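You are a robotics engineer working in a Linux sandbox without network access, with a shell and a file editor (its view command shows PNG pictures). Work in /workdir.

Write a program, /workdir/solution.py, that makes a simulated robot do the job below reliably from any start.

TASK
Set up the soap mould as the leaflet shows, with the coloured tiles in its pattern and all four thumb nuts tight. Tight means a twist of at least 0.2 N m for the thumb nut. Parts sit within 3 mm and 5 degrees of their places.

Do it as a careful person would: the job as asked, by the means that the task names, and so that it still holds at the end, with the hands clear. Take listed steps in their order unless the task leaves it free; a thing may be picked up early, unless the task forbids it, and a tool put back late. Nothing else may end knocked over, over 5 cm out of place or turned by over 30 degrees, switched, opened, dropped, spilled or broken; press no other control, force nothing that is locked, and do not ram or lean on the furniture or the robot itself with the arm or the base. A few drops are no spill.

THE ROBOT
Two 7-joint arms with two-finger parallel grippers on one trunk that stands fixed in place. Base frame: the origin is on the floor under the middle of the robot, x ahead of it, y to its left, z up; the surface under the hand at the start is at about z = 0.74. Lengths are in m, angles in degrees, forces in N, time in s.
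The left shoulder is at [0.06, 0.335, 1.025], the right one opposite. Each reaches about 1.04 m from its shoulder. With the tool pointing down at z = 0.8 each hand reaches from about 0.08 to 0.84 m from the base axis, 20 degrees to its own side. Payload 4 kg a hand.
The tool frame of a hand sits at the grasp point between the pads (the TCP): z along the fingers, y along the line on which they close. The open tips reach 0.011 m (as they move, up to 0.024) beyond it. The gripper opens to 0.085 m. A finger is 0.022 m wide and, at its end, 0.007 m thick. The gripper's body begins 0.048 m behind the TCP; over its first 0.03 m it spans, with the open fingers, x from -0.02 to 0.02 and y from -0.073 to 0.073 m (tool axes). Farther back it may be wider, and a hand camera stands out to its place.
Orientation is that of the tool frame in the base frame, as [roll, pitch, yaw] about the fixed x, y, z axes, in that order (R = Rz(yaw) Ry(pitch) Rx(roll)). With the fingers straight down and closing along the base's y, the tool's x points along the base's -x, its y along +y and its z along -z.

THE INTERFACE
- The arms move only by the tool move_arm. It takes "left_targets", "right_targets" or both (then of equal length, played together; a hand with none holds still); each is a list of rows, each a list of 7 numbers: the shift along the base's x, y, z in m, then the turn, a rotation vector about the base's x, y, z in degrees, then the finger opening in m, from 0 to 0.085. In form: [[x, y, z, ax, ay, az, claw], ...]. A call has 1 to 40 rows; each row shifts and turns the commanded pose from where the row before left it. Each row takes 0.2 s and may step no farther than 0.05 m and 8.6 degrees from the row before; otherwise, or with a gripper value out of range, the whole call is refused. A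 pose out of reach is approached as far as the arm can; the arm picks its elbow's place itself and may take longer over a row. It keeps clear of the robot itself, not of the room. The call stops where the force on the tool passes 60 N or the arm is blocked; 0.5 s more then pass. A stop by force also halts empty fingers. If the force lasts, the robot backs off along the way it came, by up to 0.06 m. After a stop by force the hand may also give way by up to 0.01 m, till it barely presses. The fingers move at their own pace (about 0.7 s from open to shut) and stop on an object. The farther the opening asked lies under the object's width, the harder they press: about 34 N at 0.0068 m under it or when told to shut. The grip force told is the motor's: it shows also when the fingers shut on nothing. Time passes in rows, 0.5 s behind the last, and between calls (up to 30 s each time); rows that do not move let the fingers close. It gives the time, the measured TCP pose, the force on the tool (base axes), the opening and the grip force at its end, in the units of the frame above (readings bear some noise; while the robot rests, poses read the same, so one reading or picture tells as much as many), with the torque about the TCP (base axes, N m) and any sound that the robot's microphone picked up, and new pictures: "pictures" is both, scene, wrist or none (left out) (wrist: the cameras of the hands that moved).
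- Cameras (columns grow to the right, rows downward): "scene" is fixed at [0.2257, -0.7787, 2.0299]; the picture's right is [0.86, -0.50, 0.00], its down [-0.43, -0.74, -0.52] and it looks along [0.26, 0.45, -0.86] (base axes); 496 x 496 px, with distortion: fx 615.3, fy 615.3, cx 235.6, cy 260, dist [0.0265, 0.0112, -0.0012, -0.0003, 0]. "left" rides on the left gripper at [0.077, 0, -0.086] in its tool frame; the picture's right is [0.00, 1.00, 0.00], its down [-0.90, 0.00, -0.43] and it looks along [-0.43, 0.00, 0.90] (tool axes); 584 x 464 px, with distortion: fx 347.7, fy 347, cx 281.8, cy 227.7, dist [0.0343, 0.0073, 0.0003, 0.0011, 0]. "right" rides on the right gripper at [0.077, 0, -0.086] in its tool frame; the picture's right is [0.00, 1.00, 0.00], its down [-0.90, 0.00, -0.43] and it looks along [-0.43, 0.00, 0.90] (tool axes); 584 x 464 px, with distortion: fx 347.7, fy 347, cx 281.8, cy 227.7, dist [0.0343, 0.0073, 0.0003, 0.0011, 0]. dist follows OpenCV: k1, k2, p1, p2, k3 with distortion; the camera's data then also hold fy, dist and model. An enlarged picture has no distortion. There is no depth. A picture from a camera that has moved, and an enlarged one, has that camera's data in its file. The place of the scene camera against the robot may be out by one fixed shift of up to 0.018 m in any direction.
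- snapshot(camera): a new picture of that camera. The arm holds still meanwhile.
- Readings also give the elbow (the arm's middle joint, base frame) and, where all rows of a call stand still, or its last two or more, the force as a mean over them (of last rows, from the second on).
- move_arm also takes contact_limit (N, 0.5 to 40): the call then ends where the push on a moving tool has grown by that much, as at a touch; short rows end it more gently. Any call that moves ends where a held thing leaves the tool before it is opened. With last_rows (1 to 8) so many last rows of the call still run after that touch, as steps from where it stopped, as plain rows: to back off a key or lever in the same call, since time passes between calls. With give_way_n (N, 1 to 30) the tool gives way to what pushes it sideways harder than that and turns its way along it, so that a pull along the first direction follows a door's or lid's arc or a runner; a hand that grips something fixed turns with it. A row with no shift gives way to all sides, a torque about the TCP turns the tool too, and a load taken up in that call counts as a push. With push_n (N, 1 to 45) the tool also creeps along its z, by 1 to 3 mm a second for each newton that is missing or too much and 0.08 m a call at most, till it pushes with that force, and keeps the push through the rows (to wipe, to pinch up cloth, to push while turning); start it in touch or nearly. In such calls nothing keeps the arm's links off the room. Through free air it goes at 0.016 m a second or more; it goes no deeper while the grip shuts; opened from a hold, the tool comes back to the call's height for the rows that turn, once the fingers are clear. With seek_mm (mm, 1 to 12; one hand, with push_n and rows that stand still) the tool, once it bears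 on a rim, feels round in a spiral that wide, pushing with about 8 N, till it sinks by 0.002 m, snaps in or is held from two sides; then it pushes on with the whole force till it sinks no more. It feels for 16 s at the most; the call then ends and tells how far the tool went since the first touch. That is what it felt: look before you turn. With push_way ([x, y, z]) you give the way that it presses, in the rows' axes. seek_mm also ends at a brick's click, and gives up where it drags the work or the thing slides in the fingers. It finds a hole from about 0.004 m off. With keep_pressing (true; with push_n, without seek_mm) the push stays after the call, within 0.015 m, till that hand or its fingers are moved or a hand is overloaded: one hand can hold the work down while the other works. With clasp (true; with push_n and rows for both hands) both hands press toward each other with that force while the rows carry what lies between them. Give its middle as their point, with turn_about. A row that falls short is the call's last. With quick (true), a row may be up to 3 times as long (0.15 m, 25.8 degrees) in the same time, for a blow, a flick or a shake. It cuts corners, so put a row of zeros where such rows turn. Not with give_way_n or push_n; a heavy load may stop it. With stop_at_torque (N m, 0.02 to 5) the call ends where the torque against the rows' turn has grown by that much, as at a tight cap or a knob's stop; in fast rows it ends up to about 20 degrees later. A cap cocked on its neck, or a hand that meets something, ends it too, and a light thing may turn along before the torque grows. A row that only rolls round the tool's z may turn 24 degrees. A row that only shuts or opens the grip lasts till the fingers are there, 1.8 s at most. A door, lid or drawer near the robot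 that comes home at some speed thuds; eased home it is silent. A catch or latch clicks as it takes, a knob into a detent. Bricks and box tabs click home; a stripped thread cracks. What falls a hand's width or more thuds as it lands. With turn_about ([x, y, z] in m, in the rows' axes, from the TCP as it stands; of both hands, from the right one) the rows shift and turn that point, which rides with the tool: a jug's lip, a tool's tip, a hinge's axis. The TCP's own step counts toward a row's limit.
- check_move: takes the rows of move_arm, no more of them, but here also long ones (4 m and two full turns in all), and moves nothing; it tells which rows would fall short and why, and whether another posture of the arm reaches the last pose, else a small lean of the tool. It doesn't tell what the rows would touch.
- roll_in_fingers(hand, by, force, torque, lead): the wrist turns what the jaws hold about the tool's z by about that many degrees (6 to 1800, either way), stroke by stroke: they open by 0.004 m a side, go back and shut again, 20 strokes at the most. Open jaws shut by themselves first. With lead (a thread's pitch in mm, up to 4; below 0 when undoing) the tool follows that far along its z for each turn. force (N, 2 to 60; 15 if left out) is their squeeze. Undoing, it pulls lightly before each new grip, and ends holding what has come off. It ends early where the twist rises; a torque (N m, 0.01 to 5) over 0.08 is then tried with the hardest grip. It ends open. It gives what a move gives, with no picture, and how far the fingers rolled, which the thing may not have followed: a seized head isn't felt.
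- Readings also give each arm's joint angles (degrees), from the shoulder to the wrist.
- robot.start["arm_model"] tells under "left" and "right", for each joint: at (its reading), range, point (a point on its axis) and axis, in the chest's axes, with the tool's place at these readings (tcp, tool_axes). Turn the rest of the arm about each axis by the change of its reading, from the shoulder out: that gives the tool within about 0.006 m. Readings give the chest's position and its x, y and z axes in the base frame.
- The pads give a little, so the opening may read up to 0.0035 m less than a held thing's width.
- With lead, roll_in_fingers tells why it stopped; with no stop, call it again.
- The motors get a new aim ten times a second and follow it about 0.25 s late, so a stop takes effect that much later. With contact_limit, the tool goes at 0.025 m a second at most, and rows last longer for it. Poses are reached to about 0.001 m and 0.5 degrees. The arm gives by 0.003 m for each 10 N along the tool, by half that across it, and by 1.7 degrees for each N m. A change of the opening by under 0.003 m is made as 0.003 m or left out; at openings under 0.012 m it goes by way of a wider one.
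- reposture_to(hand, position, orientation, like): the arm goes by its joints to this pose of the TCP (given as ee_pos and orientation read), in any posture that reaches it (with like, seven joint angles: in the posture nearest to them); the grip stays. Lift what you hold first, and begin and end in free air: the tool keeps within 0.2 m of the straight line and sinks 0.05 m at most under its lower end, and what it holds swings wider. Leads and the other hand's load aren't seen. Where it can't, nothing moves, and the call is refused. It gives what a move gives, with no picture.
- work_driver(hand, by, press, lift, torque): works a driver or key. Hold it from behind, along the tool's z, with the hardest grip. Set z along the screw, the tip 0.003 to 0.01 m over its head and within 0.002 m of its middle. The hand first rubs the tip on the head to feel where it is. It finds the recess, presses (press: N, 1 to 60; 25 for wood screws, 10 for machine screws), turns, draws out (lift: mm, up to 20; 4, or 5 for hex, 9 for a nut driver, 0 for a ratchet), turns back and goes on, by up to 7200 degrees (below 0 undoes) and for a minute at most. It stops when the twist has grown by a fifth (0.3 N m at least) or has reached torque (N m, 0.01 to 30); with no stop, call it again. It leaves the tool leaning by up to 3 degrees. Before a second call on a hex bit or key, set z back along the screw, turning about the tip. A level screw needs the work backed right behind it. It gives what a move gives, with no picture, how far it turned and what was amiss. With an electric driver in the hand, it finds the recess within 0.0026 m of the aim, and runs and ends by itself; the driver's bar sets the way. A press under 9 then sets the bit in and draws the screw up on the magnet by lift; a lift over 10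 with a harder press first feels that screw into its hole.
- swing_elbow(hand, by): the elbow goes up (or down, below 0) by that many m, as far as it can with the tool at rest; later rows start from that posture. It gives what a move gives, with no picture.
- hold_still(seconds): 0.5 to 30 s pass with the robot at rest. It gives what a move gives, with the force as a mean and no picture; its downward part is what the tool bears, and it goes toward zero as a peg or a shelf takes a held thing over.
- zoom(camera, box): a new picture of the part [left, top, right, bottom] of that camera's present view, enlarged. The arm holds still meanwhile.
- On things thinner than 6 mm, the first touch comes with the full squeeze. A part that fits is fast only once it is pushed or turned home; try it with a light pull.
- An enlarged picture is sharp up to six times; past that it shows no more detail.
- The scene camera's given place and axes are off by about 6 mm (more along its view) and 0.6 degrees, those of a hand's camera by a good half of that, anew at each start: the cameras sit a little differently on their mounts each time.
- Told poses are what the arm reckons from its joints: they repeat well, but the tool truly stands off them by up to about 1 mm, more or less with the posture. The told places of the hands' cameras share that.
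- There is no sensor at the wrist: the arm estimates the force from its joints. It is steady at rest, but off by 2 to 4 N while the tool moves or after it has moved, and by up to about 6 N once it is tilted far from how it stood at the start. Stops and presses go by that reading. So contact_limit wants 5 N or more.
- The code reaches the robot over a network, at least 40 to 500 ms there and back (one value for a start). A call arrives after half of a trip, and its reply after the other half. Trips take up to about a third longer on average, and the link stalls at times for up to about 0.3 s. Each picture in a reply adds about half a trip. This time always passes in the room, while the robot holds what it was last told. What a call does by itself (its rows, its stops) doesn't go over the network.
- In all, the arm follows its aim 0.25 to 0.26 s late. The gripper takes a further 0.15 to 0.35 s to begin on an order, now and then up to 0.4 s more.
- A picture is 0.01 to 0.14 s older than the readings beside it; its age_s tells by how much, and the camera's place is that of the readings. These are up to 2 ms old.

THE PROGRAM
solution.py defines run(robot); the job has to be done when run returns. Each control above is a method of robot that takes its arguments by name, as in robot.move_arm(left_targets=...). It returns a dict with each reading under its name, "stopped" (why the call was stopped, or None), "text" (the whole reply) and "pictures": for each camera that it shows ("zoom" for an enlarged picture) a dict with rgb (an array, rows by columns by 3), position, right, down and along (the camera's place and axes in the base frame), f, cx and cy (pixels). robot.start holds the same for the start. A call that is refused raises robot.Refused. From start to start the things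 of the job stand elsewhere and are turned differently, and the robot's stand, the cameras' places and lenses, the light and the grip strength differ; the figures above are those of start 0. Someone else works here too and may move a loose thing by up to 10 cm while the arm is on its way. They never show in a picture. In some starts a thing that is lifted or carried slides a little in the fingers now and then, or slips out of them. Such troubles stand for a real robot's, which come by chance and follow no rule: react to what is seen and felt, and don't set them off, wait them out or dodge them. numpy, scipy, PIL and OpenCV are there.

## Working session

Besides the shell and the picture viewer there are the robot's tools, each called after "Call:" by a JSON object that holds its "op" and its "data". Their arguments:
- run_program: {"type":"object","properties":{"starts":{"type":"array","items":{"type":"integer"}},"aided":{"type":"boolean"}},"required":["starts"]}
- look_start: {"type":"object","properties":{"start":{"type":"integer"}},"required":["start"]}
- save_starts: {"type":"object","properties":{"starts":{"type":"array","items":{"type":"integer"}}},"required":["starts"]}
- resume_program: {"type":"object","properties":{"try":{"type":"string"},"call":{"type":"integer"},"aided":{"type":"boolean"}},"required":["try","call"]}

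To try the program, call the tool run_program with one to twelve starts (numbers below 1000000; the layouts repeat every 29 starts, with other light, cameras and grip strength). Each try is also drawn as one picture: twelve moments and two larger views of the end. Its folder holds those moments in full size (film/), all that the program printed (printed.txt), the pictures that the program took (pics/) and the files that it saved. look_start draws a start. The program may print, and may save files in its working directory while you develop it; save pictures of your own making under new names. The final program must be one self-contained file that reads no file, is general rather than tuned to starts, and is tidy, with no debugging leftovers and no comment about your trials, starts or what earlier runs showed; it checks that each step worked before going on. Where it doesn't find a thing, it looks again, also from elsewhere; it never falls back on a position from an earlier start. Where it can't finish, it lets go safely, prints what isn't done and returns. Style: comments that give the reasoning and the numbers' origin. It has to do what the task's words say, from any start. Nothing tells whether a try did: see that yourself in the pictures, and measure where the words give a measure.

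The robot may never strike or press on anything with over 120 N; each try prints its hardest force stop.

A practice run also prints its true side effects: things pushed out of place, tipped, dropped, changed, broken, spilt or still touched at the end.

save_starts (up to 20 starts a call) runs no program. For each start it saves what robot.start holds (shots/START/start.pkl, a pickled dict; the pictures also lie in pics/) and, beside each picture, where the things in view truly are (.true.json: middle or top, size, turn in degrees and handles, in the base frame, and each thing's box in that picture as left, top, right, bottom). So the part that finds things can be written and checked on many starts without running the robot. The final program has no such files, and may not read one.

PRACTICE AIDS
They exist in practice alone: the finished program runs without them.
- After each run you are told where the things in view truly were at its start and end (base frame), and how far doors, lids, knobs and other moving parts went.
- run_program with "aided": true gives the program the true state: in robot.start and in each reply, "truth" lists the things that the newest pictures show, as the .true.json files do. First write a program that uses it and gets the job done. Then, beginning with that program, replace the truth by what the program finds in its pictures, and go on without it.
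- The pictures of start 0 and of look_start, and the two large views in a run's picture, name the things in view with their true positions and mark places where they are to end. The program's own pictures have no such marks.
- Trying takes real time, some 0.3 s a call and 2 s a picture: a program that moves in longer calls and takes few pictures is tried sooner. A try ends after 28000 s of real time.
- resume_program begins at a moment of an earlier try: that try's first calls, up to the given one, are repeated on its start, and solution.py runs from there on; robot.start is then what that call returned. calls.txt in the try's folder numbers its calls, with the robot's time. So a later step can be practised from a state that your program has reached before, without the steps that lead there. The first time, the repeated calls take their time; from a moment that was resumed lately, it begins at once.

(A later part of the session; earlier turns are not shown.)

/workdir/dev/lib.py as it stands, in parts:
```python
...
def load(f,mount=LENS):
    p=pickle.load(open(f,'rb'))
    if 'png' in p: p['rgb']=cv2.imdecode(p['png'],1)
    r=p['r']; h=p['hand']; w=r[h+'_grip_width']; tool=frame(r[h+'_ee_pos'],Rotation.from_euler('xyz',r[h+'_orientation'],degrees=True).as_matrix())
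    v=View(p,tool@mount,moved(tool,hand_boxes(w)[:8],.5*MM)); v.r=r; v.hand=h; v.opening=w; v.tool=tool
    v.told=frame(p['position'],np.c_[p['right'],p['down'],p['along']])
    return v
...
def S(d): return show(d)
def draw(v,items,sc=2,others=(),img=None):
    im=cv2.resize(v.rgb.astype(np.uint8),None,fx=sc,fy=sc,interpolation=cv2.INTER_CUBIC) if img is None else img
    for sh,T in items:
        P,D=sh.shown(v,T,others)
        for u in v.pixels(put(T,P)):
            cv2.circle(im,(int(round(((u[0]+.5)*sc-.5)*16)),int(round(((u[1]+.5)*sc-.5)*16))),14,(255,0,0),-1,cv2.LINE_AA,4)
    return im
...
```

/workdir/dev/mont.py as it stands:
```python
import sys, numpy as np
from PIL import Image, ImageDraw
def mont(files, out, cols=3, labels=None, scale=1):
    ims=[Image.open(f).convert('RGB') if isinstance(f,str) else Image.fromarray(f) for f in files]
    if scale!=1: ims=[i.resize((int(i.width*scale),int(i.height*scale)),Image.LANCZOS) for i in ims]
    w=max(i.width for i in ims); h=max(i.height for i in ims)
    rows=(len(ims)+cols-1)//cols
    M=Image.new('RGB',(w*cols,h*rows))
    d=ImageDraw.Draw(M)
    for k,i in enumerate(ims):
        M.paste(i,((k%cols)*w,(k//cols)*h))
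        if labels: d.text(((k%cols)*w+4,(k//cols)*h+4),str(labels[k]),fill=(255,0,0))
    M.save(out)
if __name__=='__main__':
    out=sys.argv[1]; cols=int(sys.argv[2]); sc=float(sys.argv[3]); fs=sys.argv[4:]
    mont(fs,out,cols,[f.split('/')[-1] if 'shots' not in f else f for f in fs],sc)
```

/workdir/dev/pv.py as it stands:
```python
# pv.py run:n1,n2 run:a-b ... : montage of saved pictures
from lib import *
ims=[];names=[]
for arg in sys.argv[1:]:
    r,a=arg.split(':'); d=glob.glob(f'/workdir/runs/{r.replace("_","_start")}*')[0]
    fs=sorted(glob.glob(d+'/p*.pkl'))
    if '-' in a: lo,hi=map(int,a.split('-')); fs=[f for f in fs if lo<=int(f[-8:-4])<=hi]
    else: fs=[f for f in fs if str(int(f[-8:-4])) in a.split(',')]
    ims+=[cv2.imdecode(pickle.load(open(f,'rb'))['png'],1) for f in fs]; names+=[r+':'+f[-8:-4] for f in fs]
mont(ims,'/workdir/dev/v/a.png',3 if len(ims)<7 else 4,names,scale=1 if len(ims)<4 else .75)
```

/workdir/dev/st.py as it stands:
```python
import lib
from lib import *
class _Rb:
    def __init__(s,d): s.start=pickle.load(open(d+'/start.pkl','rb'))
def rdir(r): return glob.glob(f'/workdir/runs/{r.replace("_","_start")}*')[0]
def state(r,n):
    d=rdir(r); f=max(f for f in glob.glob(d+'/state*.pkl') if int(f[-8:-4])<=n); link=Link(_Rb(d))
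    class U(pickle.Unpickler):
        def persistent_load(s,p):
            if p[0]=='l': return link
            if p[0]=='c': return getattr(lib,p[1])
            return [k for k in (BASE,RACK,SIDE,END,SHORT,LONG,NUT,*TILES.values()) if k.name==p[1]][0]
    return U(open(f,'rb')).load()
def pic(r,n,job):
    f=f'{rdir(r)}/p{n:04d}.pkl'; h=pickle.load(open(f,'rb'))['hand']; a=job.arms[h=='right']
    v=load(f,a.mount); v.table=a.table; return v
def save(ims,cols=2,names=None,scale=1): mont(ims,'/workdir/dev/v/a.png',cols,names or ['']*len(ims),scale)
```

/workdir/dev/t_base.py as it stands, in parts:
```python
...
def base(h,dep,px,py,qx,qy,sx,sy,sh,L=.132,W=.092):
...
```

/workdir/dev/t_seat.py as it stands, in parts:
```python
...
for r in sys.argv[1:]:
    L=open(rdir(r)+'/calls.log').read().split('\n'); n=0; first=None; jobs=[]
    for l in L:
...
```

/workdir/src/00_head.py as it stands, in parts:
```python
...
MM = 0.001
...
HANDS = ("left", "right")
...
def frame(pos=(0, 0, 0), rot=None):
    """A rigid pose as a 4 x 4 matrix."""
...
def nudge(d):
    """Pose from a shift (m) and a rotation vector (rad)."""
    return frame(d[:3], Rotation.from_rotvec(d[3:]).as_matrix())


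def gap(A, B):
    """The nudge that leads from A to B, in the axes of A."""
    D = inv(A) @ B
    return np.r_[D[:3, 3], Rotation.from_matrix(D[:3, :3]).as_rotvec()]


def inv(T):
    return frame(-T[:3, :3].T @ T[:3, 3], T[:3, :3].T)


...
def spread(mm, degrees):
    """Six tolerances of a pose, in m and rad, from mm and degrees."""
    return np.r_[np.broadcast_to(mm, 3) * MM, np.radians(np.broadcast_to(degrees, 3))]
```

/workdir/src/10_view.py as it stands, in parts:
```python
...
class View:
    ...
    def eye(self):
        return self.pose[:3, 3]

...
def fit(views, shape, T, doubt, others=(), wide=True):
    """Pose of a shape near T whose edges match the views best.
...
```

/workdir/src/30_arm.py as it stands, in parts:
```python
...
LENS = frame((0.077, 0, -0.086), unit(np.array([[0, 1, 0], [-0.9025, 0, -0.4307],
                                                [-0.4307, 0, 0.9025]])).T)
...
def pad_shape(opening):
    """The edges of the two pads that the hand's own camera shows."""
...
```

View /workdir/dev/v/a.png

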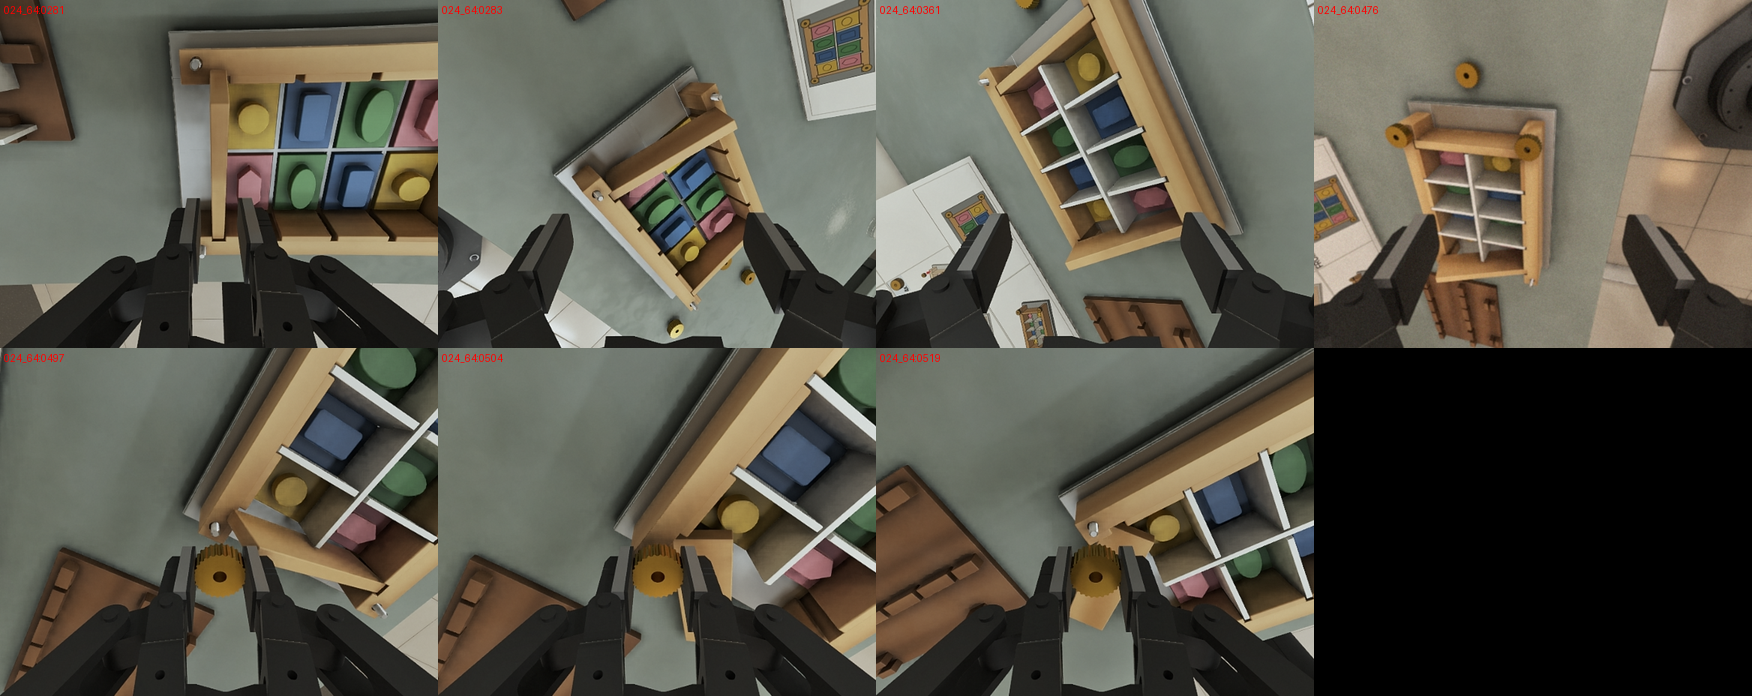

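```bash
cd /workdir/dev; cat > ins.py <<'E'
import sys,re,glob,numpy as np
# ins.py run [kinds]: one line per insertion
kinds=sys.argv[2].split(',') if len(sys.argv)>2 else ['grooved','end','short','long']
for d in sorted(glob.glob(f'/workdir/runs/{sys.argv[1].replace("_","_start")}*')):
    z=0; out=[]; kind=''
    for l in open(d+'/calls.log'):
        w=l.replace('[',' ').replace(']',' ').replace(',',' ').split()
        if w[0]!='#': n=w[0]; continue
        if w[1]=='base': z+=float(w[4])
        if w[1]=='=====' and w[2]=='pick': kind=w[3]; hand=w[5][0].upper()
        if kind not in kinds: continue
        if w[1]=='land' and kind!='thumb': out.append(f'\n  {kind[:2]}{hand}{n} z{z:.1f} {w[2][0]}{float(w[3]):.1f}/{float(w[6]):.0f}')
        if w[1]=='land' and kind=='thumb': out.append(f'\n  {kind[:2]}{hand}{n} z{z:.1f} {float(w[2]):.1f}/{float(w[5]):.0f}')
        if w[1]=='sought': out.append(f'S{float(w[2]):.1f}+{float(w[3]):.1f} ({w[4]},{w[5]})')
        if w[1]=='swept': out.append(f'{float(w[2]):.1f}/{float(w[6]):.0f}')
        if w[1]=='bottom': out.append(f'{w[2][0]}{float(w[3]):.1f}')
        if w[1]=='seated': out.append(f'={float(w[-2]):.2f}')
        if w[1]=='TROUBLE': out.append('!')
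    print(d[-2:],' '.join(out).replace('\n  ','| '))
E
python ins.py 024 end,short,long
```

```text
56 
57 | enL265 z-0.3 F0.3/6 -4.1/1 F0.7 =1.00 | enR307 z-0.4 F-1.5/4 -5.7/0 F0.5 =0.99 | shL332 z-0.2 F-0.3/7 -5.3/1 F0.5 =0.98 | shL350 z-0.4 F0.8/6 -4.7/0 F0.6 =0.98 | shL368 z-0.4 F0.1/7 -4.6/1 F0.2 =0.99 | loL387 z-0.1 F-3.0/1 -4.4/1 F0.5 =1.00
59 | enL259 z-0.4 F0.3/7 -5.2/1 F0.1 =1.00 | enL289 z0.2 F0.1/4 -3.8/2 T24.8 | enL298 z0.4 F-4.7/2 -5.4/1 T16.7 =0.70 =0.67 ! | enL355 z0.5 T5.8/2 4.2/7 T35.5 | enL364 z0.6 T2.8/4 -0.7/1 T34.6 ! | enL384 z0.2 F-0.5/5 -3.9/-1 F-0.1 =0.97 | shL406 z0.3 F-0.2/6 -4.5/-0 F-0.0 =0.97 | shL424 z-0.3 F-0.6/4 -4.9/1 F0.5 =1.00 | shL443 z-0.4 F-0.4/6 -6.0/1 F0.3 =0.99 | loL465 z-0.1 F-2.9/2 -4.1/-1 F0.3 =1.00
60 | enL224 z0.3 F-0.7/5 -4.3/-0 F-0.3 =1.00 | enL254 z0.9 F-0.5/5 -4.8/-0 F-0.7 =0.97 | shL273 z0.3 F0.0/6 -5.4/0 F-0.2 =0.98 | shL294 z0.1 F-3.7/2 -4.3/2 F0.1 =1.00 | shL313 z0.2 F-1.1/4 -4.6/2 F-0.0 =0.97 | loL332 z0.7 F-2.8/-0 -5.0/-0 F-0.4 =1.00
62 | enL248 z0.2 T4.2/2 -0.1/0 F4.1 =1.00 | enL277 z1.1 T-1.4/-0 -2.2/5 F0.9 =0.98 | shL299 z0.2 F0.1/4 -3.7/-0 F0.2 =0.98 | shL320 z0.4 F-0.3/4 -4.2/-1 F-0.0 =0.99 | shL341 z0.4 F-0.1/5 -4.2/-0 F-0.1 =0.99 | loL362 z0.8 F-3.2/0 -4.3/-1 F-0.5 =1.00
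64 | enL237 z2.6 F-2.5/2 -3.8/1 F-1.7 =1.00 | enL275 z2.8 F-2.3/3 -3.3/6 T15.0 =0.76 | shL296 z3.1 F-2.9/2 -4.4/1 F-2.7 =0.98 | shL317 z2.8 F-2.7/2 -4.4/0 F-2.6 =1.00 | shL335 z2.7 F-2.8/2 -4.3/0 F-2.6 =1.00 | loL353 z3.3 F-2.6/3 -4.5/1 F-2.8 =1.00
67 ! ! | enL267 z0.9 F-2.1/2 -4.2/-1 F-0.8 =1.00 | enL296 z0.3 F-0.1/5 -5.0/0 F-0.2 =1.00 | shL319 z0.9 T4.3/2 0.4/1 T4.2 =0.97 | shL340 z1.1 F-3.7/1 -5.9/-0 T3.2 =0.98 | shL362 z0.3 F-1.2/5 -5.0/1 F-0.3 =0.96 | loL382 z0.6 F-3.2/-1 -4.3/-1 F-0.2 =0.99
68 | enL230 z1.2 F-1.2/8 -4.3/2 F-0.9 =1.00 | enL260 z1.6 F-3.7/3 -6.4/3 F-1.1 =1.00 | shL282 z1.0 F-1.2/1 -4.2/2 F-0.6 =0.99 | shL303 z0.3 F-1.0/4 -4.5/1 F0.4 =0.95 | shL321 z0.8 F-1.7/4 -4.2/2 F-0.7 =0.97 | loL342 z1.2 F-3.5/1 -4.9/2 F-0.9 =1.00
74 | enL331 z0.2 T-0.5/3 -4.7/2 F0.1 =1.00 | enL369 z0.5 F-2.3/3 -5.5/-0 F-1.4 =1.00 | shL392 z1.0 T-2.6/3 -5.4/1 F-0.7 =0.98 | shL413 z0.3 F-1.8/6 -4.9/2 F-0.3 =0.96 | shL431 z0.8 F-2.8/2 -4.2/3 T4.0 =0.98 | loL452 z0.5 F-3.5/1 -4.9/1 F-0.4 =1.00
75 | enL209 z0.9 F-1.1/5 -6.6/1 F-0.7 =1.00 | enL259 z1.4 F-1.8/4 -4.3/2 F-1.2 =0.99 | shL281 z1.5 F-1.0/5 -3.9/3 F-1.1 =0.99 | shL300 z1.0 F-1.9/4 -5.9/0 F-0.8 =0.97 | shL321 z0.6 T-0.0/2 -4.5/1 F-0.2 =0.98 | loL343 z1.1 F-3.1/2 -5.2/1 F-0.8 =0.98
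77 
78 | enL237 z-0.1 F-1.5/5 -4.2/1 F0.4 =1.00 | enL274 z0.4 F-1.9/5 -4.5/2 F-1.9 =1.00 | shL297 z0.3 F-0.1/6 -4.2/0 F-0.1 =0.98 | shL318 z0.4 F-0.2/7 -4.6/1 F0.3 =0.99 | shL339 z-0.0 F0.0/6 -4.5/0 F0.0 =1.00 | loL359 z-0.1 F-2.7/1 -4.9/0 F0.6 =1.00
```

```bash
cd /workdir/dev; cat > cal.py <<'E'
import sys,re,glob,numpy as np
for d in sorted(glob.glob(f'/workdir/runs/{sys.argv[1].replace("_","_start")}*')):
    z=0; Z={'left':[],'right':[]}; cal=[]; hand=None
    for l in open(d+'/calls.log'):
        w=l.replace('[',' ').replace(']',' ').replace(',',' ').split()
        if w[0]!='#':
            if w[2]=='snapshot': hand='left' if 'left' in w[4] else 'right'
            continue
        if w[1]=='base': z+=float(w[4]); Z[hand].append(z)
        if w[1]=='calibrate': cal.append(f'{float(w[2]):.2f} '+' '.join(f'{float(x):5.1f}' for x in w[3:9]))
    print(d[-2:],*[f'| {c}  z{np.median(Z[h] or [9]):4.1f}±{np.std(Z[h] or [0]):.1f}' for c,h in zip(cal,Z)])
E
python cal.py 024; python cal.py 021
cat > t_c64.py <<'E'
from st import *
ims=[]
for r,n in (('024_64',2),('024_75',2)):
    job=state(r,30); a=job.arms[0]; v=pic(r,n,job); v.fingers=(); v.pose=a.mount
    im=draw(v,[(pad_shape(0.085),np.eye(4))],4); ims.append(np.hstack([im[1050:1700,200:750],im[1050:1700,1550:2100]])[...,::-1]*1)
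cv2.imwrite('v/a.png',np.clip(np.vstack(ims).astype(float)*1.8,0,255).astype(np.uint8))
E
python t_c64.py
```

```text
56 | 0.99  -0.2   0.3   1.4  -0.1  -0.3   0.3  z-0.1±0.2 | 0.99  -6.3  -1.1  -2.0   0.1  -0.1  -0.2  z-1.0±0.2
57 | 0.98  -2.2   2.8   0.6   0.0   0.0   0.1  z-0.2±0.3 | 0.99  -1.0  -0.6  -5.9   0.5  -0.3  -0.5  z-1.5±0.9
59 | 0.97  -0.7  -3.5  -5.0  -0.0   0.1   0.2  z 0.3±0.5 | 1.00  -1.4   0.3   1.3   0.1   0.0  -0.2  z-0.2±0.6
60 | 0.98  -1.5  -2.9  -2.2  -0.4   0.6  -0.0  z 0.3±0.4 | 0.99   1.3   5.0   1.4   0.1  -0.1  -0.2  z-0.4±0.5
62 | 0.96  -3.1  -0.2   0.7   0.1  -0.1  -0.0  z 0.4±0.5 | 1.00   4.0   1.8   1.2   0.4   0.5  -0.3  z-0.2±0.5
64 | 0.99  -2.6  -0.2  -8.1  -0.1  -0.5   0.4  z 2.5±0.8 | 1.00  -2.6   1.0   1.0   0.1   0.1  -0.1  z 0.4±0.7
67 | 0.98   0.8  -3.3  -2.3   0.3   0.4  -0.0  z 0.6±0.4 | 0.99  -1.9   4.7   2.6  -0.1  -0.1  -0.5  z-0.3±0.8
68 | 0.98   3.4  -0.0  -7.3  -0.5  -0.0  -0.1  z 0.5±0.7 | 1.00   0.3   2.7   2.6   0.2   0.4   0.1  z 0.1±0.8
74 | 0.99   0.1  -0.6   1.1  -0.1   0.4  -0.1  z 0.3±0.5 | 1.00  -5.4   0.7  -6.2  -0.1  -0.1   0.2  z 0.5±0.5
75 | 0.97  -3.3  -2.0  -1.1  -0.3   0.2   0.0  z 1.0±0.5 | 0.99  -4.3   3.6   2.6   0.3  -0.0  -0.1  z-0.3±0.6
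77 | 0.99  -0.6  -0.1   4.0   0.0  -0.1  -0.1  z 9.0±0.0 | 0.37   2.3   7.6  -8.0  -0.0  -0.9  -0.9  z 9.0±0.0
78 | 0.98  -0.0   1.6  -4.2  -0.1   0.1  -0.1  z 0.1±0.3 | 1.00  -0.7   2.5  -4.3   0.2  -0.3  -0.1  z-0.2±0.5
53 | 0.98  -3.6   4.4  -5.8   0.1  -0.1  -0.1  z 0.3±0.5 | 0.99   0.6   2.5  -0.0   0.2  -0.1   0.1  z-0.8±0.4
54 | 0.98   0.3  -0.3   1.5   0.1  -0.1   0.5  z 1.1±0.5 | 0.99  -1.3   0.4   2.3   0.1   0.1  -0.1  z 0.4±0.7
55 | 0.98   3.2  -3.6   5.8   0.1   0.1  -0.1  z 0.3±0.7 | 1.00  -1.6   2.7  -6.9   0.0  -0.1   0.1  z-0.2±0.4
58 | 0.99  -0.1   1.8  -7.8   0.1   0.4  -0.2  z-0.1±0.2 | 0.99  -4.0   1.9  -1.5   0.3   0.3   0.1  z-0.5±0.3
71 | 0.98  -2.0   0.3  -4.2  -0.0   0.1   0.3  z 0.4±0.3 | 0.99   0.2  -0.2  -8.1   0.2   0.2   0.0  z-0.2±0.6
73 | 0.96   0.8   0.5  -7.8   0.0  -0.2   0.1  z 0.9±0.4 | 0.99   2.3   1.9   1.2  -0.1   0.2  -0.2  z 0.3±0.5Traceback (most recent call last):
  File "/workdir/dev/t_c64.py", line 4, in <module>
    job=state(r,30); a=job.arms[0]; v=pic(r,n,job); v.fingers=(); v.pose=a.mount
                                      ~~~^^^^^^^^^
  File "/workdir/dev/st.py", line 15, in pic
    f=f'{rdir(r)}/p{n:04d}.pkl'; h=pickle.load(open(f,'rb'))['hand']; a=job.arms[h=='right']
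                                               ~~~~^^^^^^^^
FileNotFoundError: [Errno 2] No such file or directory: '/workdir/runs/024_start64/p0002.pkl'
```

View /workdir/dev/v/a.png

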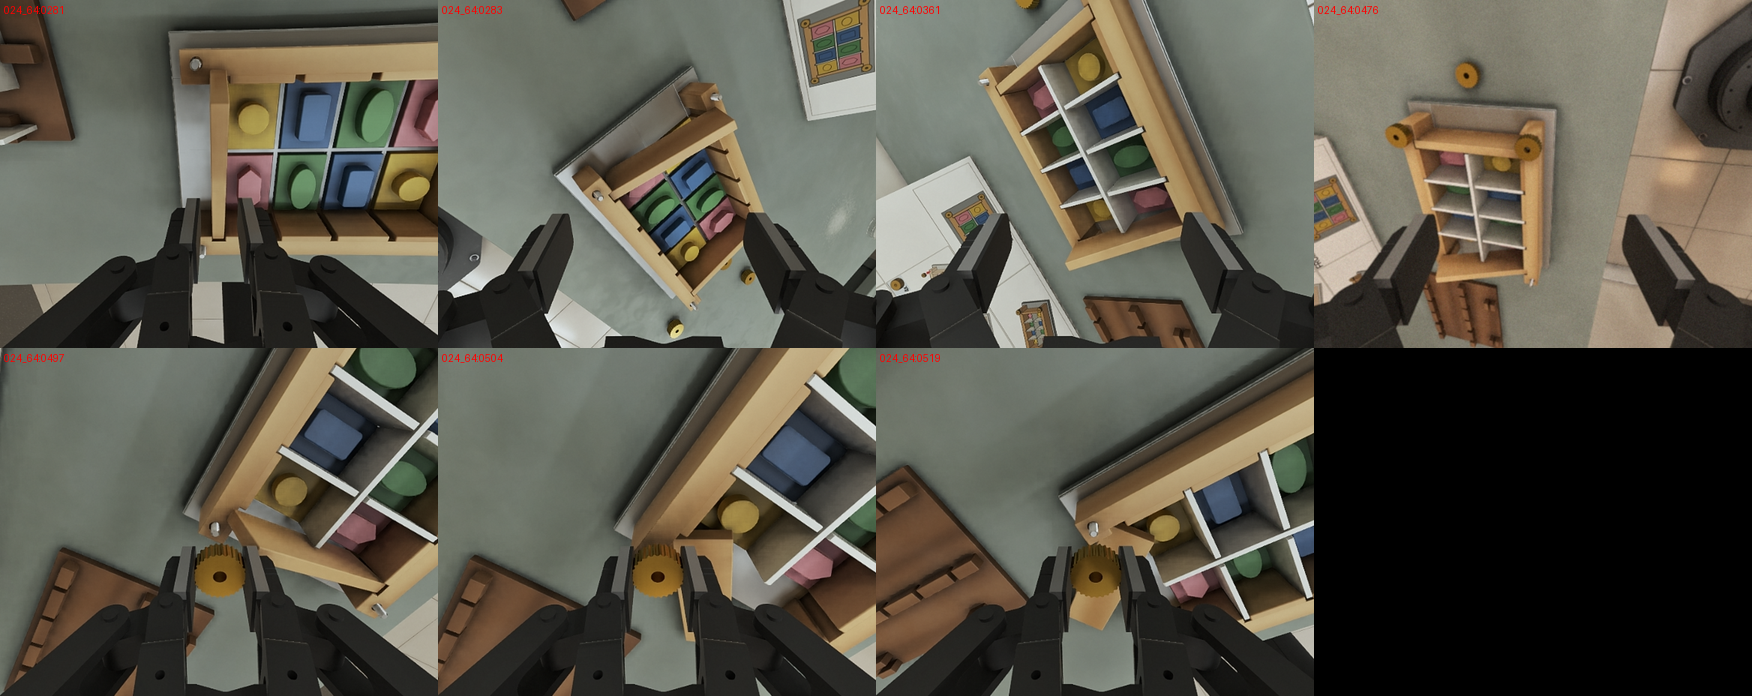

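```bash
cd /workdir/dev; grep -n "def load" -A12 lib.py; cat > t_cal2.py <<'E'
from st import *
import copy
def own(r,h):
    fs=sorted(glob.glob(rdir(r)+'/p*.pkl'))[:7]; vs=[v for v in map(load,fs) if v.hand==h][:3]
    w=pickle.load(open(fs[2 if h=='left' else 5],'rb'))['r'][h+'_grip_width']
    for v in vs: v.pose,v.fingers=LENS,()
    return vs,w
if __name__=='__main__':
  for r,h in (('024_77','right'),('024_64','left'),('024_75','left'),('024_57','right')):
    vs,w=own(r,h); pads=pad_shape(w); print(r,w)
    for dz in (-8,0,8):
        T=frame(LENS[:3,2]*dz*MM)
        for doubt in (spread((9, 9, 14), 1.3), spread(2, 1)): T=fit(vs,pads,T,doubt)[0]
        o=[]
        for k in range(3):
            T,s,n=fit(vs,pads,T,spread(2,1),wide=False); o.append(S(gap(LENS,inv(T)@LENS))[2])
        print('  ',dz,round(s,2),S(gap(LENS,inv(T)@LENS)),o)
    if r=='024_64':
        v=vs[0]; im=draw(v,[(pads,T)],4); cv2.imwrite('v/a.png',np.clip(np.hstack([im[1000:1700,200:850],im[1000:1700,1450:2100]])[...,::-1]*1.8,0,255).astype(np.uint8))
E
python t_cal2.py
```

```text
5:def load(f,mount=LENS):
6-    p=pickle.load(open(f,'rb'))
7-    if 'png' in p: p['rgb']=cv2.imdecode(p['png'],1)
8-    r=p['r']; h=p['hand']; w=r[h+'_grip_width']; tool=frame(r[h+'_ee_pos'],Rotation.from_euler('xyz',r[h+'_orientation'],degrees=True).as_matrix())
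9-    v=View(p,tool@mount,moved(tool,hand_boxes(w)[:8],.5*MM)); v.r=r; v.hand=h; v.opening=w; v.tool=tool
10-    v.told=frame(p['position'],np.c_[p['right'],p['down'],p['along']])
11-    return v
12-def note(*a): pass
13-def S(d): return show(d)
14-def draw(v,items,sc=2,others=(),img=None):
15-    im=cv2.resize(v.rgb.astype(np.uint8),None,fx=sc,fy=sc,interpolation=cv2.INTER_CUBIC) if img is None else img
16-    for sh,T in items:
17-        P,D=sh.shown(v,T,others)
024_77 0.0851
   -8 1.0 [ 0.63 -2.06 13.56  0.32  0.38 -0.  ] [np.float64(13.56), np.float64(13.56), np.float64(13.56)]
   0 0.38 [ 2.68  7.76 -7.98  0.08 -1.1  -0.8 ] [np.float64(-7.95), np.float64(-7.98), np.float64(-7.98)]
   8 0.31 [  1.36  15.27 -15.23   1.64  -1.24   0.28] [np.float64(-15.19), np.float64(-15.21), np.float64(-15.23)]
024_64 0.0853
   -8 0.99 [-2.66 -0.15 -8.14 -0.07 -0.52  0.44] [np.float64(-8.14), np.float64(-8.14), np.float64(-8.14)]
   0 0.99 [-2.63 -0.23 -8.11 -0.11 -0.54  0.43] [np.float64(-8.11), np.float64(-8.11), np.float64(-8.11)]
   8 0.99 [-2.63 -0.23 -8.11 -0.11 -0.54  0.43] [np.float64(-8.11), np.float64(-8.12), np.float64(-8.11)]
024_75 0.0852
   -8 0.97 [-3.31 -1.99 -1.08 -0.29  0.23  0.02] [np.float64(-1.08), np.float64(-1.08), np.float64(-1.08)]
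   0 0.97 [-3.33 -1.99 -1.08 -0.29  0.24  0.02] [np.float64(-1.08), np.float64(-1.09), np.float64(-1.08)]
   8 0.97 [-3.31 -1.97 -1.09 -0.28  0.23  0.02] [np.float64(-1.1), np.float64(-1.09), np.float64(-1.09)]
024_57 0.085
   -8 0.99 [-1.01 -0.6  -5.86  0.5  -0.26 -0.5 ] [np.float64(-5.86), np.float64(-5.86), np.float64(-5.86)]
   0 0.99 [-1.02 -0.61 -5.86  0.5  -0.26 -0.5 ] [np.float64(-5.86), np.float64(-5.86), np.float64(-5.86)]
   8 0.99 [-1.01 -0.6  -5.86  0.5  -0.26 -0.49] [np.float64(-5.86), np.float64(-5.86), np.float64(-5.86)]
```

View /workdir/dev/v/a.png

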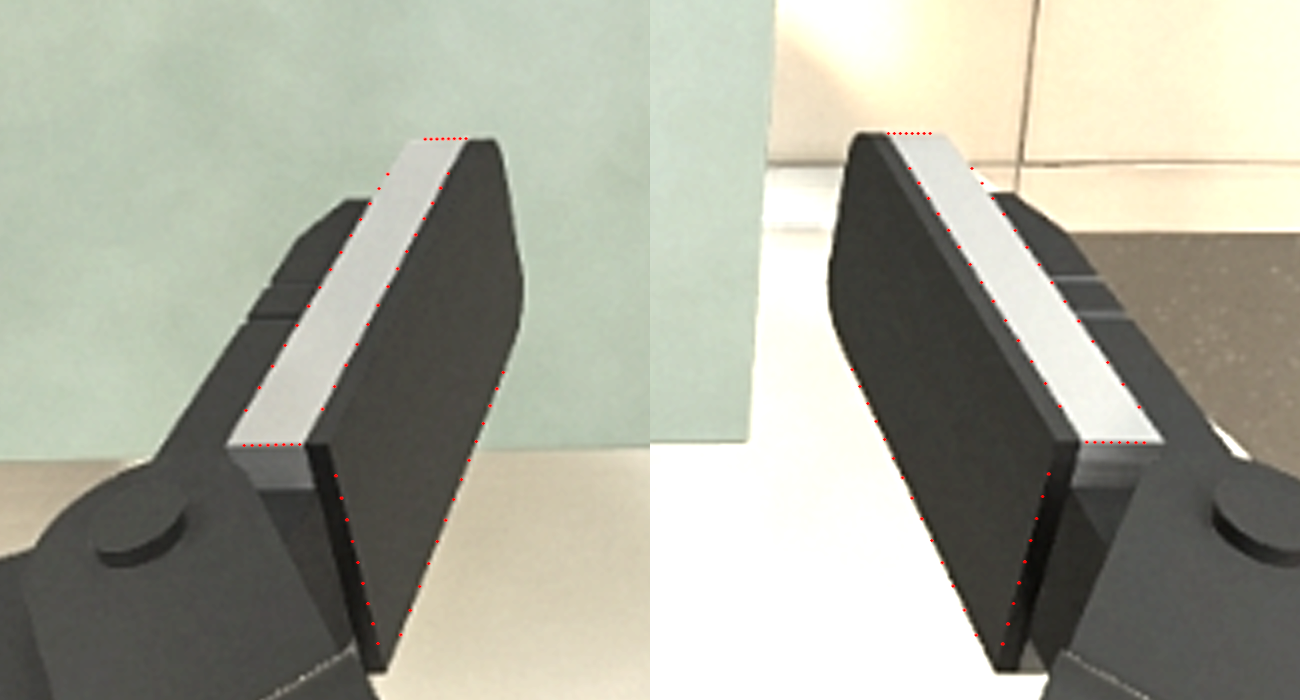

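```bash
cd /workdir/dev; cat > t_bias.py <<'E'
import sys,re,glob,numpy as np
from lib import *
from st import state
rows=[]
for d in sorted(glob.glob('/workdir/runs/024*')+glob.glob('/workdir/runs/021*')):
    r=d[-11:].replace('start','')
    if not glob.glob(d+'/state*'): continue
    n0=int(sorted(glob.glob(d+'/state*'))[0][-8:-4]); T=state(r,n0).base.pose; obs=[]; seg=0; L=open(d+'/calls.log').read().split('\n')
    for i,l in enumerate(L):
        w=l.replace('[',' ').replace(']',' ').replace(',',' ').split()
        if not w: continue
        if w[0]!='#':
            if w[2]=='snapshot': hand='left' if 'left' in w[4] else 'right'; ori=list(map(float,w[9:12]))
            continue
        if w[1] in('slid','base?'): seg+=1
        if w[1]=='=====' and 'thumb' in l: break
        if w[1]=='base':
            g=np.array(list(map(float,w[2:8]))); T=T@nudge(g*[1e-3,1e-3,1e-3,1/57.3,1/57.3,1/57.3])
            if 'settle' in L[i+1]: obs.append((hand,seg,Rotation.from_euler('xyz',ori,degrees=True).as_matrix(),T[:3,3]*1e3))
    for h in HANDS:
        o=[x for x in obs if x[0]==h]
        if len(o)<5: continue
        segs=sorted({x[1] for x in o}); A=[];b=[]
        for _,s,R,p in o:
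            for k in (0,1):
                a=np.zeros(2+2*len(segs)); a[:2]=R[k,:2]; a[2+2*segs.index(s)+k]=1; A.append(a); b.append(p[k])
        A=np.array(A);b=np.array(b); C=np.linalg.pinv(A.T@A); x=C@A.T@b; res=np.std(A@x-b)
        z=np.mean([p[2] for *_,p in o])-740
        if C[0,0]<.6: print(r,h[0],len(o),f'z {z:5.2f} bx {x[0]:5.2f} by {x[1]:5.2f} +-{res*C[0,0]**.5:.2f} res {res:.2f}'); rows.append((z,x[0]))
print(np.polyfit(*np.array(rows).T,1),np.corrcoef(np.array(rows).T)[0,1])
E
python t_bias.py
```

```text
021_53 l 12 z  0.24 bx -0.24 by -0.13 +-0.10 res 0.22
021_54 l 10 z  1.04 bx -0.15 by -0.22 +-0.11 res 0.23
021_55 l 9 z  0.14 bx -0.89 by -0.23 +-0.13 res 0.22
021_55 r 7 z -0.36 bx -0.45 by -0.46 +-0.12 res 0.16
021_58 l 8 z -0.08 bx -0.22 by -0.26 +-0.07 res 0.13
021_71 l 9 z  0.40 bx -0.35 by  0.02 +-0.11 res 0.20
021_73 l 6 z  0.59 bx -0.48 by -0.42 +-0.08 res 0.14
024_59 l 11 z  0.12 bx -0.53 by  0.12 +-0.12 res 0.21
024_59 r 11 z -0.19 bx -0.16 by -0.04 +-0.07 res 0.15
024_60 l 8 z  0.45 bx -0.83 by -0.07 +-0.15 res 0.32
024_62 l 9 z  0.31 bx -0.68 by  0.08 +-0.13 res 0.26
024_64 l 11 z  2.90 bx -0.05 by -0.56 +-0.19 res 0.40
024_67 l 9 z  0.49 bx -0.40 by -0.05 +-0.11 res 0.24
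024_67 r 7 z -0.74 bx -0.16 by -0.13 +-0.10 res 0.23
024_68 l 12 z  0.59 bx -0.09 by -0.10 +-0.12 res 0.25
024_74 l 13 z  0.20 bx -0.26 by -0.00 +-0.08 res 0.20
024_75 l 10 z  0.80 bx -0.69 by  0.01 +-0.09 res 0.19
024_78 l 8 z -0.07 bx -0.34 by  0.03 +-0.11 res 0.25
[ 0.06031927 -0.40926093] 0.18095984400049422
```

```bash
cd /workdir; dev/lg 024_59 277 305 175 | grep -v -e elbow; cd dev; python pv.py 024_59:279,281,287,294,303,305
```

```text
277 t=621.9 {left: 25} -> [0.4808, 0.4229, 0.8601] [176.4, -0.9, 68.9] F[1.0, 0.3, 0.2] w0.0244 g0.1 
279 t=623.6 snapshot {camera: left} -> [0.4813, 0.4234, 0.8599] [176.4, -0.9, 68.8] F[1.3, -1.2, 0.6] w0.0244 g0.0 
   # sight [-1.2, 0.55, -0.0, 0.0, 0.0, 0.04] [1.0]
280 t=625.7 {left: 3} -> [0.4801, 0.4223, 0.8178] [176.2, -0.6, 68.8] F[0.8, 0.4, 0.3] w0.0244 g0.1 
281 t=628.0 {left: 1, contact_limit: 10} -> [0.4804, 0.4223, 0.7824] [176.3, -0.6, 68.8] F[0.1, -0.3, 2.3] w0.0244 g0.0  
282 t=629.5 {left: 1} -> [0.4806, 0.4223, 0.7826] [176.2, -0.6, 68.8] F[0.2, -0.4, 2.4] w0.0099 g19.7 
   # grip 0.0099 [-0.14, 0.16, 0.14, -0.04, -0.06, 0.18]
283 t=631.0 {left: 3} -> [0.4806, 0.4223, 0.8034] [176.2, -0.6, 68.8] F[0.8, -0.7, -1.1] w0.0099 g20.0  
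284 t=635.6 {left: 18} -> [0.6859, 0.0342, 0.8765] [179.9, -0.1, -1.6] F[0.6, -1.0, 0.4] w0.0099 g19.1 
285 t=635.6 snapshot {camera: left} -> [0.6859, 0.0342, 0.8765] [179.9, -0.1, -1.6] F[0.6, -1.0, 0.4] w0.0099 g19.1 
   # base [0.87, -0.1, -0.63, 0.0, 0.0, -0.09] 0.9554 1323
286 t=637.7 {left: 2} -> [0.6865, 0.0328, 0.855] [179.9, -0.1, -1.6] F[-0.5, -0.4, 1.0] w0.0099 g19.8  
287 t=639.0 {left: 2} -> [0.6864, 0.0319, 0.8554] [-179.9, 0.4, -2.1] F[0.9, 0.2, 0.0] w0.0099 g19.2  
288 t=640.3 {left: 2} -> [0.6862, 0.0322, 0.855] [179.9, -0.1, -2.1] F[0.9, 0.1, 1.3] w0.0099 g20.1  
289 t=644.3 {left: 15, contact_limit: 7} -> [0.6873, 0.0312, 0.8372] [180.0, -0.5, -2.1] F[-1.0, -1.2, 3.8] w0.0099 g19.7  
   # land False 0.1309 [-1.0, -1.2, 3.8]
290 t=649.5 {left: 22} -> [0.6859, 0.0339, 0.8333] [-179.9, -0.2, -2.0] F[-1.5, -0.2, 1.9] w0.0099 g19.9  
   # swept -3.77 1.28 [-1.5, -0.2, 1.9]
291 t=651.7 {left: 9, contact_limit: 10} -> [0.6847, 0.0337, 0.8219] [-179.9, -0.1, -2.0] F[-2.0, 1.6, 3.9] w0.0099 g20.1 stopped in row 6 (left hand): the force on the tool c
   # bottom True 24.83 [-2.0, 1.6, 3.9]
292 t=654.0 {left: 7} -> [0.6882, 0.0354, 0.8768] [-179.9, 0.0, -2.0] F[-0.1, 0.1, 0.9] w0.0099 g20.0 
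293 t=654.0 snapshot {camera: left} -> [0.6882, 0.0354, 0.8768] [-179.9, 0.0, -2.0] F[-0.1, 0.1, 0.9] w0.0099 g20.0 
   # base [-0.25, -0.45, 0.24, 0.0, 0.0, 0.04] 0.9541 1329
294 t=656.2 {left: 2} -> [0.6862, 0.0317, 0.8549] [-179.9, 0.0, -2.0] F[-0.1, -1.1, 0.7] w0.0099 g20.0  
295 t=657.5 {left: 2} -> [0.6863, 0.0316, 0.8554] [-179.9, 0.0, -2.0] F[-0.3, -1.2, 0.8] w0.0099 g20.4  
296 t=658.9 {left: 2} -> [0.6867, 0.0322, 0.8556] [179.7, 0.2, -1.6] F[0.9, -1.2, 1.4] w0.0099 g19.9  
297 t=660.2 {left: 2} -> [0.6868, 0.0323, 0.8557] [179.7, 0.2, -1.6] F[0.9, -1.2, 1.4] w0.0099 g19.9  
298 t=664.2 {left: 15, contact_limit: 7} -> [0.6872, 0.0326, 0.8326] [-179.9, -0.1, -1.9] F[1.0, 0.2, 2.2] w0.0099 g20.1  
   # land False -4.71 [1.0, 0.2, 2.2]
299 t=670.7 {left: 28} -> [0.6871, 0.0345, 0.8319] [179.9, 0.0, -1.8] F[-0.6, 0.5, 1.1] w0.0099 g19.5  
   # swept -5.41 -0.2547 [-0.6, 0.5, 1.1]
300 t=673.3 {left: 8, contact_limit: 10} -> [0.6872, 0.034, 0.814] [179.9, -0.5, -1.8] F[0.9, -0.5, 3.7] w0.0099 g19.7 stopped in row 8 (left hand): the force on the tool chan
   # bottom True 16.69 [0.9, -0.5, 3.7]
301 t=674.7 {left: 2} -> [0.6873, 0.036, 0.8147] [180.0, -0.4, -1.6] F[4.8, -3.0, 0.4] w0.0099 g19.9  
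302 t=676.2 {left: 1} -> [0.6862, 0.0363, 0.8136] [-180.0, -0.3, -1.7] F[2.0, -1.4, 1.0] w0.0201 g0.1 
303 t=677.7 {left: 3} -> [0.6867, 0.036, 0.8741] [-180.0, -0.4, -1.7] F[0.2, -1.2, -0.1] w0.0201 g0.2  
304 t=677.7 snapshot {camera: left} -> [0.6867, 0.036, 0.8741] [-180.0, -0.4, -1.7] F[0.2, -1.2, -0.1] w0.0201 g0.2 
305 t=682.2 {left: 14} -> [0.6226, 0.082, 0.9118] [149.8, -2.2, 60.3] F[0.8, 0.1, 0.1] w0.0851 g0.1 
```

```bash
cd /workdir/dev; python ins.py 024 grooved; ls ../runs/024_start59/p0[23]*.pkl | sed 's/.*p0//; s/.pkl//' | tr '\n' ' '
```

```text
56 | grL187 z-0.3 F-4.8/0 -6.2/-2 F0.6 =0.97 ! ! ! ! ! ! !
57 | grL184 z-0.6 F-4.6/-0 -5.9/-0 F0.8 =0.96 | grL234 z0.1 F-4.9/0 -6.3/-2 F0.2 =0.96
59 | grL184 z0.1 F-3.2/1 -4.6/-0 F0.1 =0.98 | grR205 z0.5 F-2.0/-2 -2.5/-2 T34.1 | grR211 z0.5 F-0.7/2 -5.5/-3 T34.1 ! | grR229 z0.5 F-4.4/-2 -5.2/-2 F0.1 =0.91
60 | grL175 z0.2 F-2.8/-2 -4.7/-1 F0.2 =0.98 | grL195 z0.8 F-3.7/-2 -4.3/-0 F-0.9 =0.94
62 | grL195 z-0.2 F-4.8/-1 -5.9/-1 T4.3 =0.98 | grL217 z0.2 F-3.4/-1 -5.0/-2 F0.1 =0.96
64 | grL162 z3.7 F-4.7/1 -6.4/-0 F-2.9 =0.93 =0.96 | grL210 z2.4 F-2.8/2 -4.9/-0 F-1.2 =0.90
67 | grL194 z0.3 F-2.9/-2 -4.5/-1 F0.3 =0.95 | grR217 z-0.3 F-3.7/1 -4.1/-1 T3.9 =0.98
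68 | grL182 z0.7 F-5.0/-0 -5.8/0 F-0.5 =0.93 | grL202 z0.3 F-3.6/0 -5.0/-0 F0.3 =0.93
74 ! | grL211 z0.4 F-3.6/3 -4.3/2 F-0.0 =0.94 ! | grL287 z0.3 F-3.4/2 -4.5/2 F-0.1 =0.92
75 | grL159 z0.9 F-3.4/1 -4.5/-1 F-0.6 =0.96 | grL179 z1.0 F-2.1/1 -5.0/-0 F-0.8 =0.93
77 
78 | grL190 z-0.3 F-4.4/0 -6.2/-0 F0.5 =0.98 | grL209 z-0.2 F-3.4/-0 -4.9/-1 F0.4 =0.98
202 209 219 221 227 236 238 243 245 248 250 256 266 268 271 273 276 279 285 293 304 306 308 310 313 315 317 320 322 324 326 330 332 334 338 340 343 345 351 359 373 376 382 391 393 395 
```

```bash
cd /workdir/dev; python pv.py 024_59:285,293,304,306,209,351
```

```text
(no output)
```

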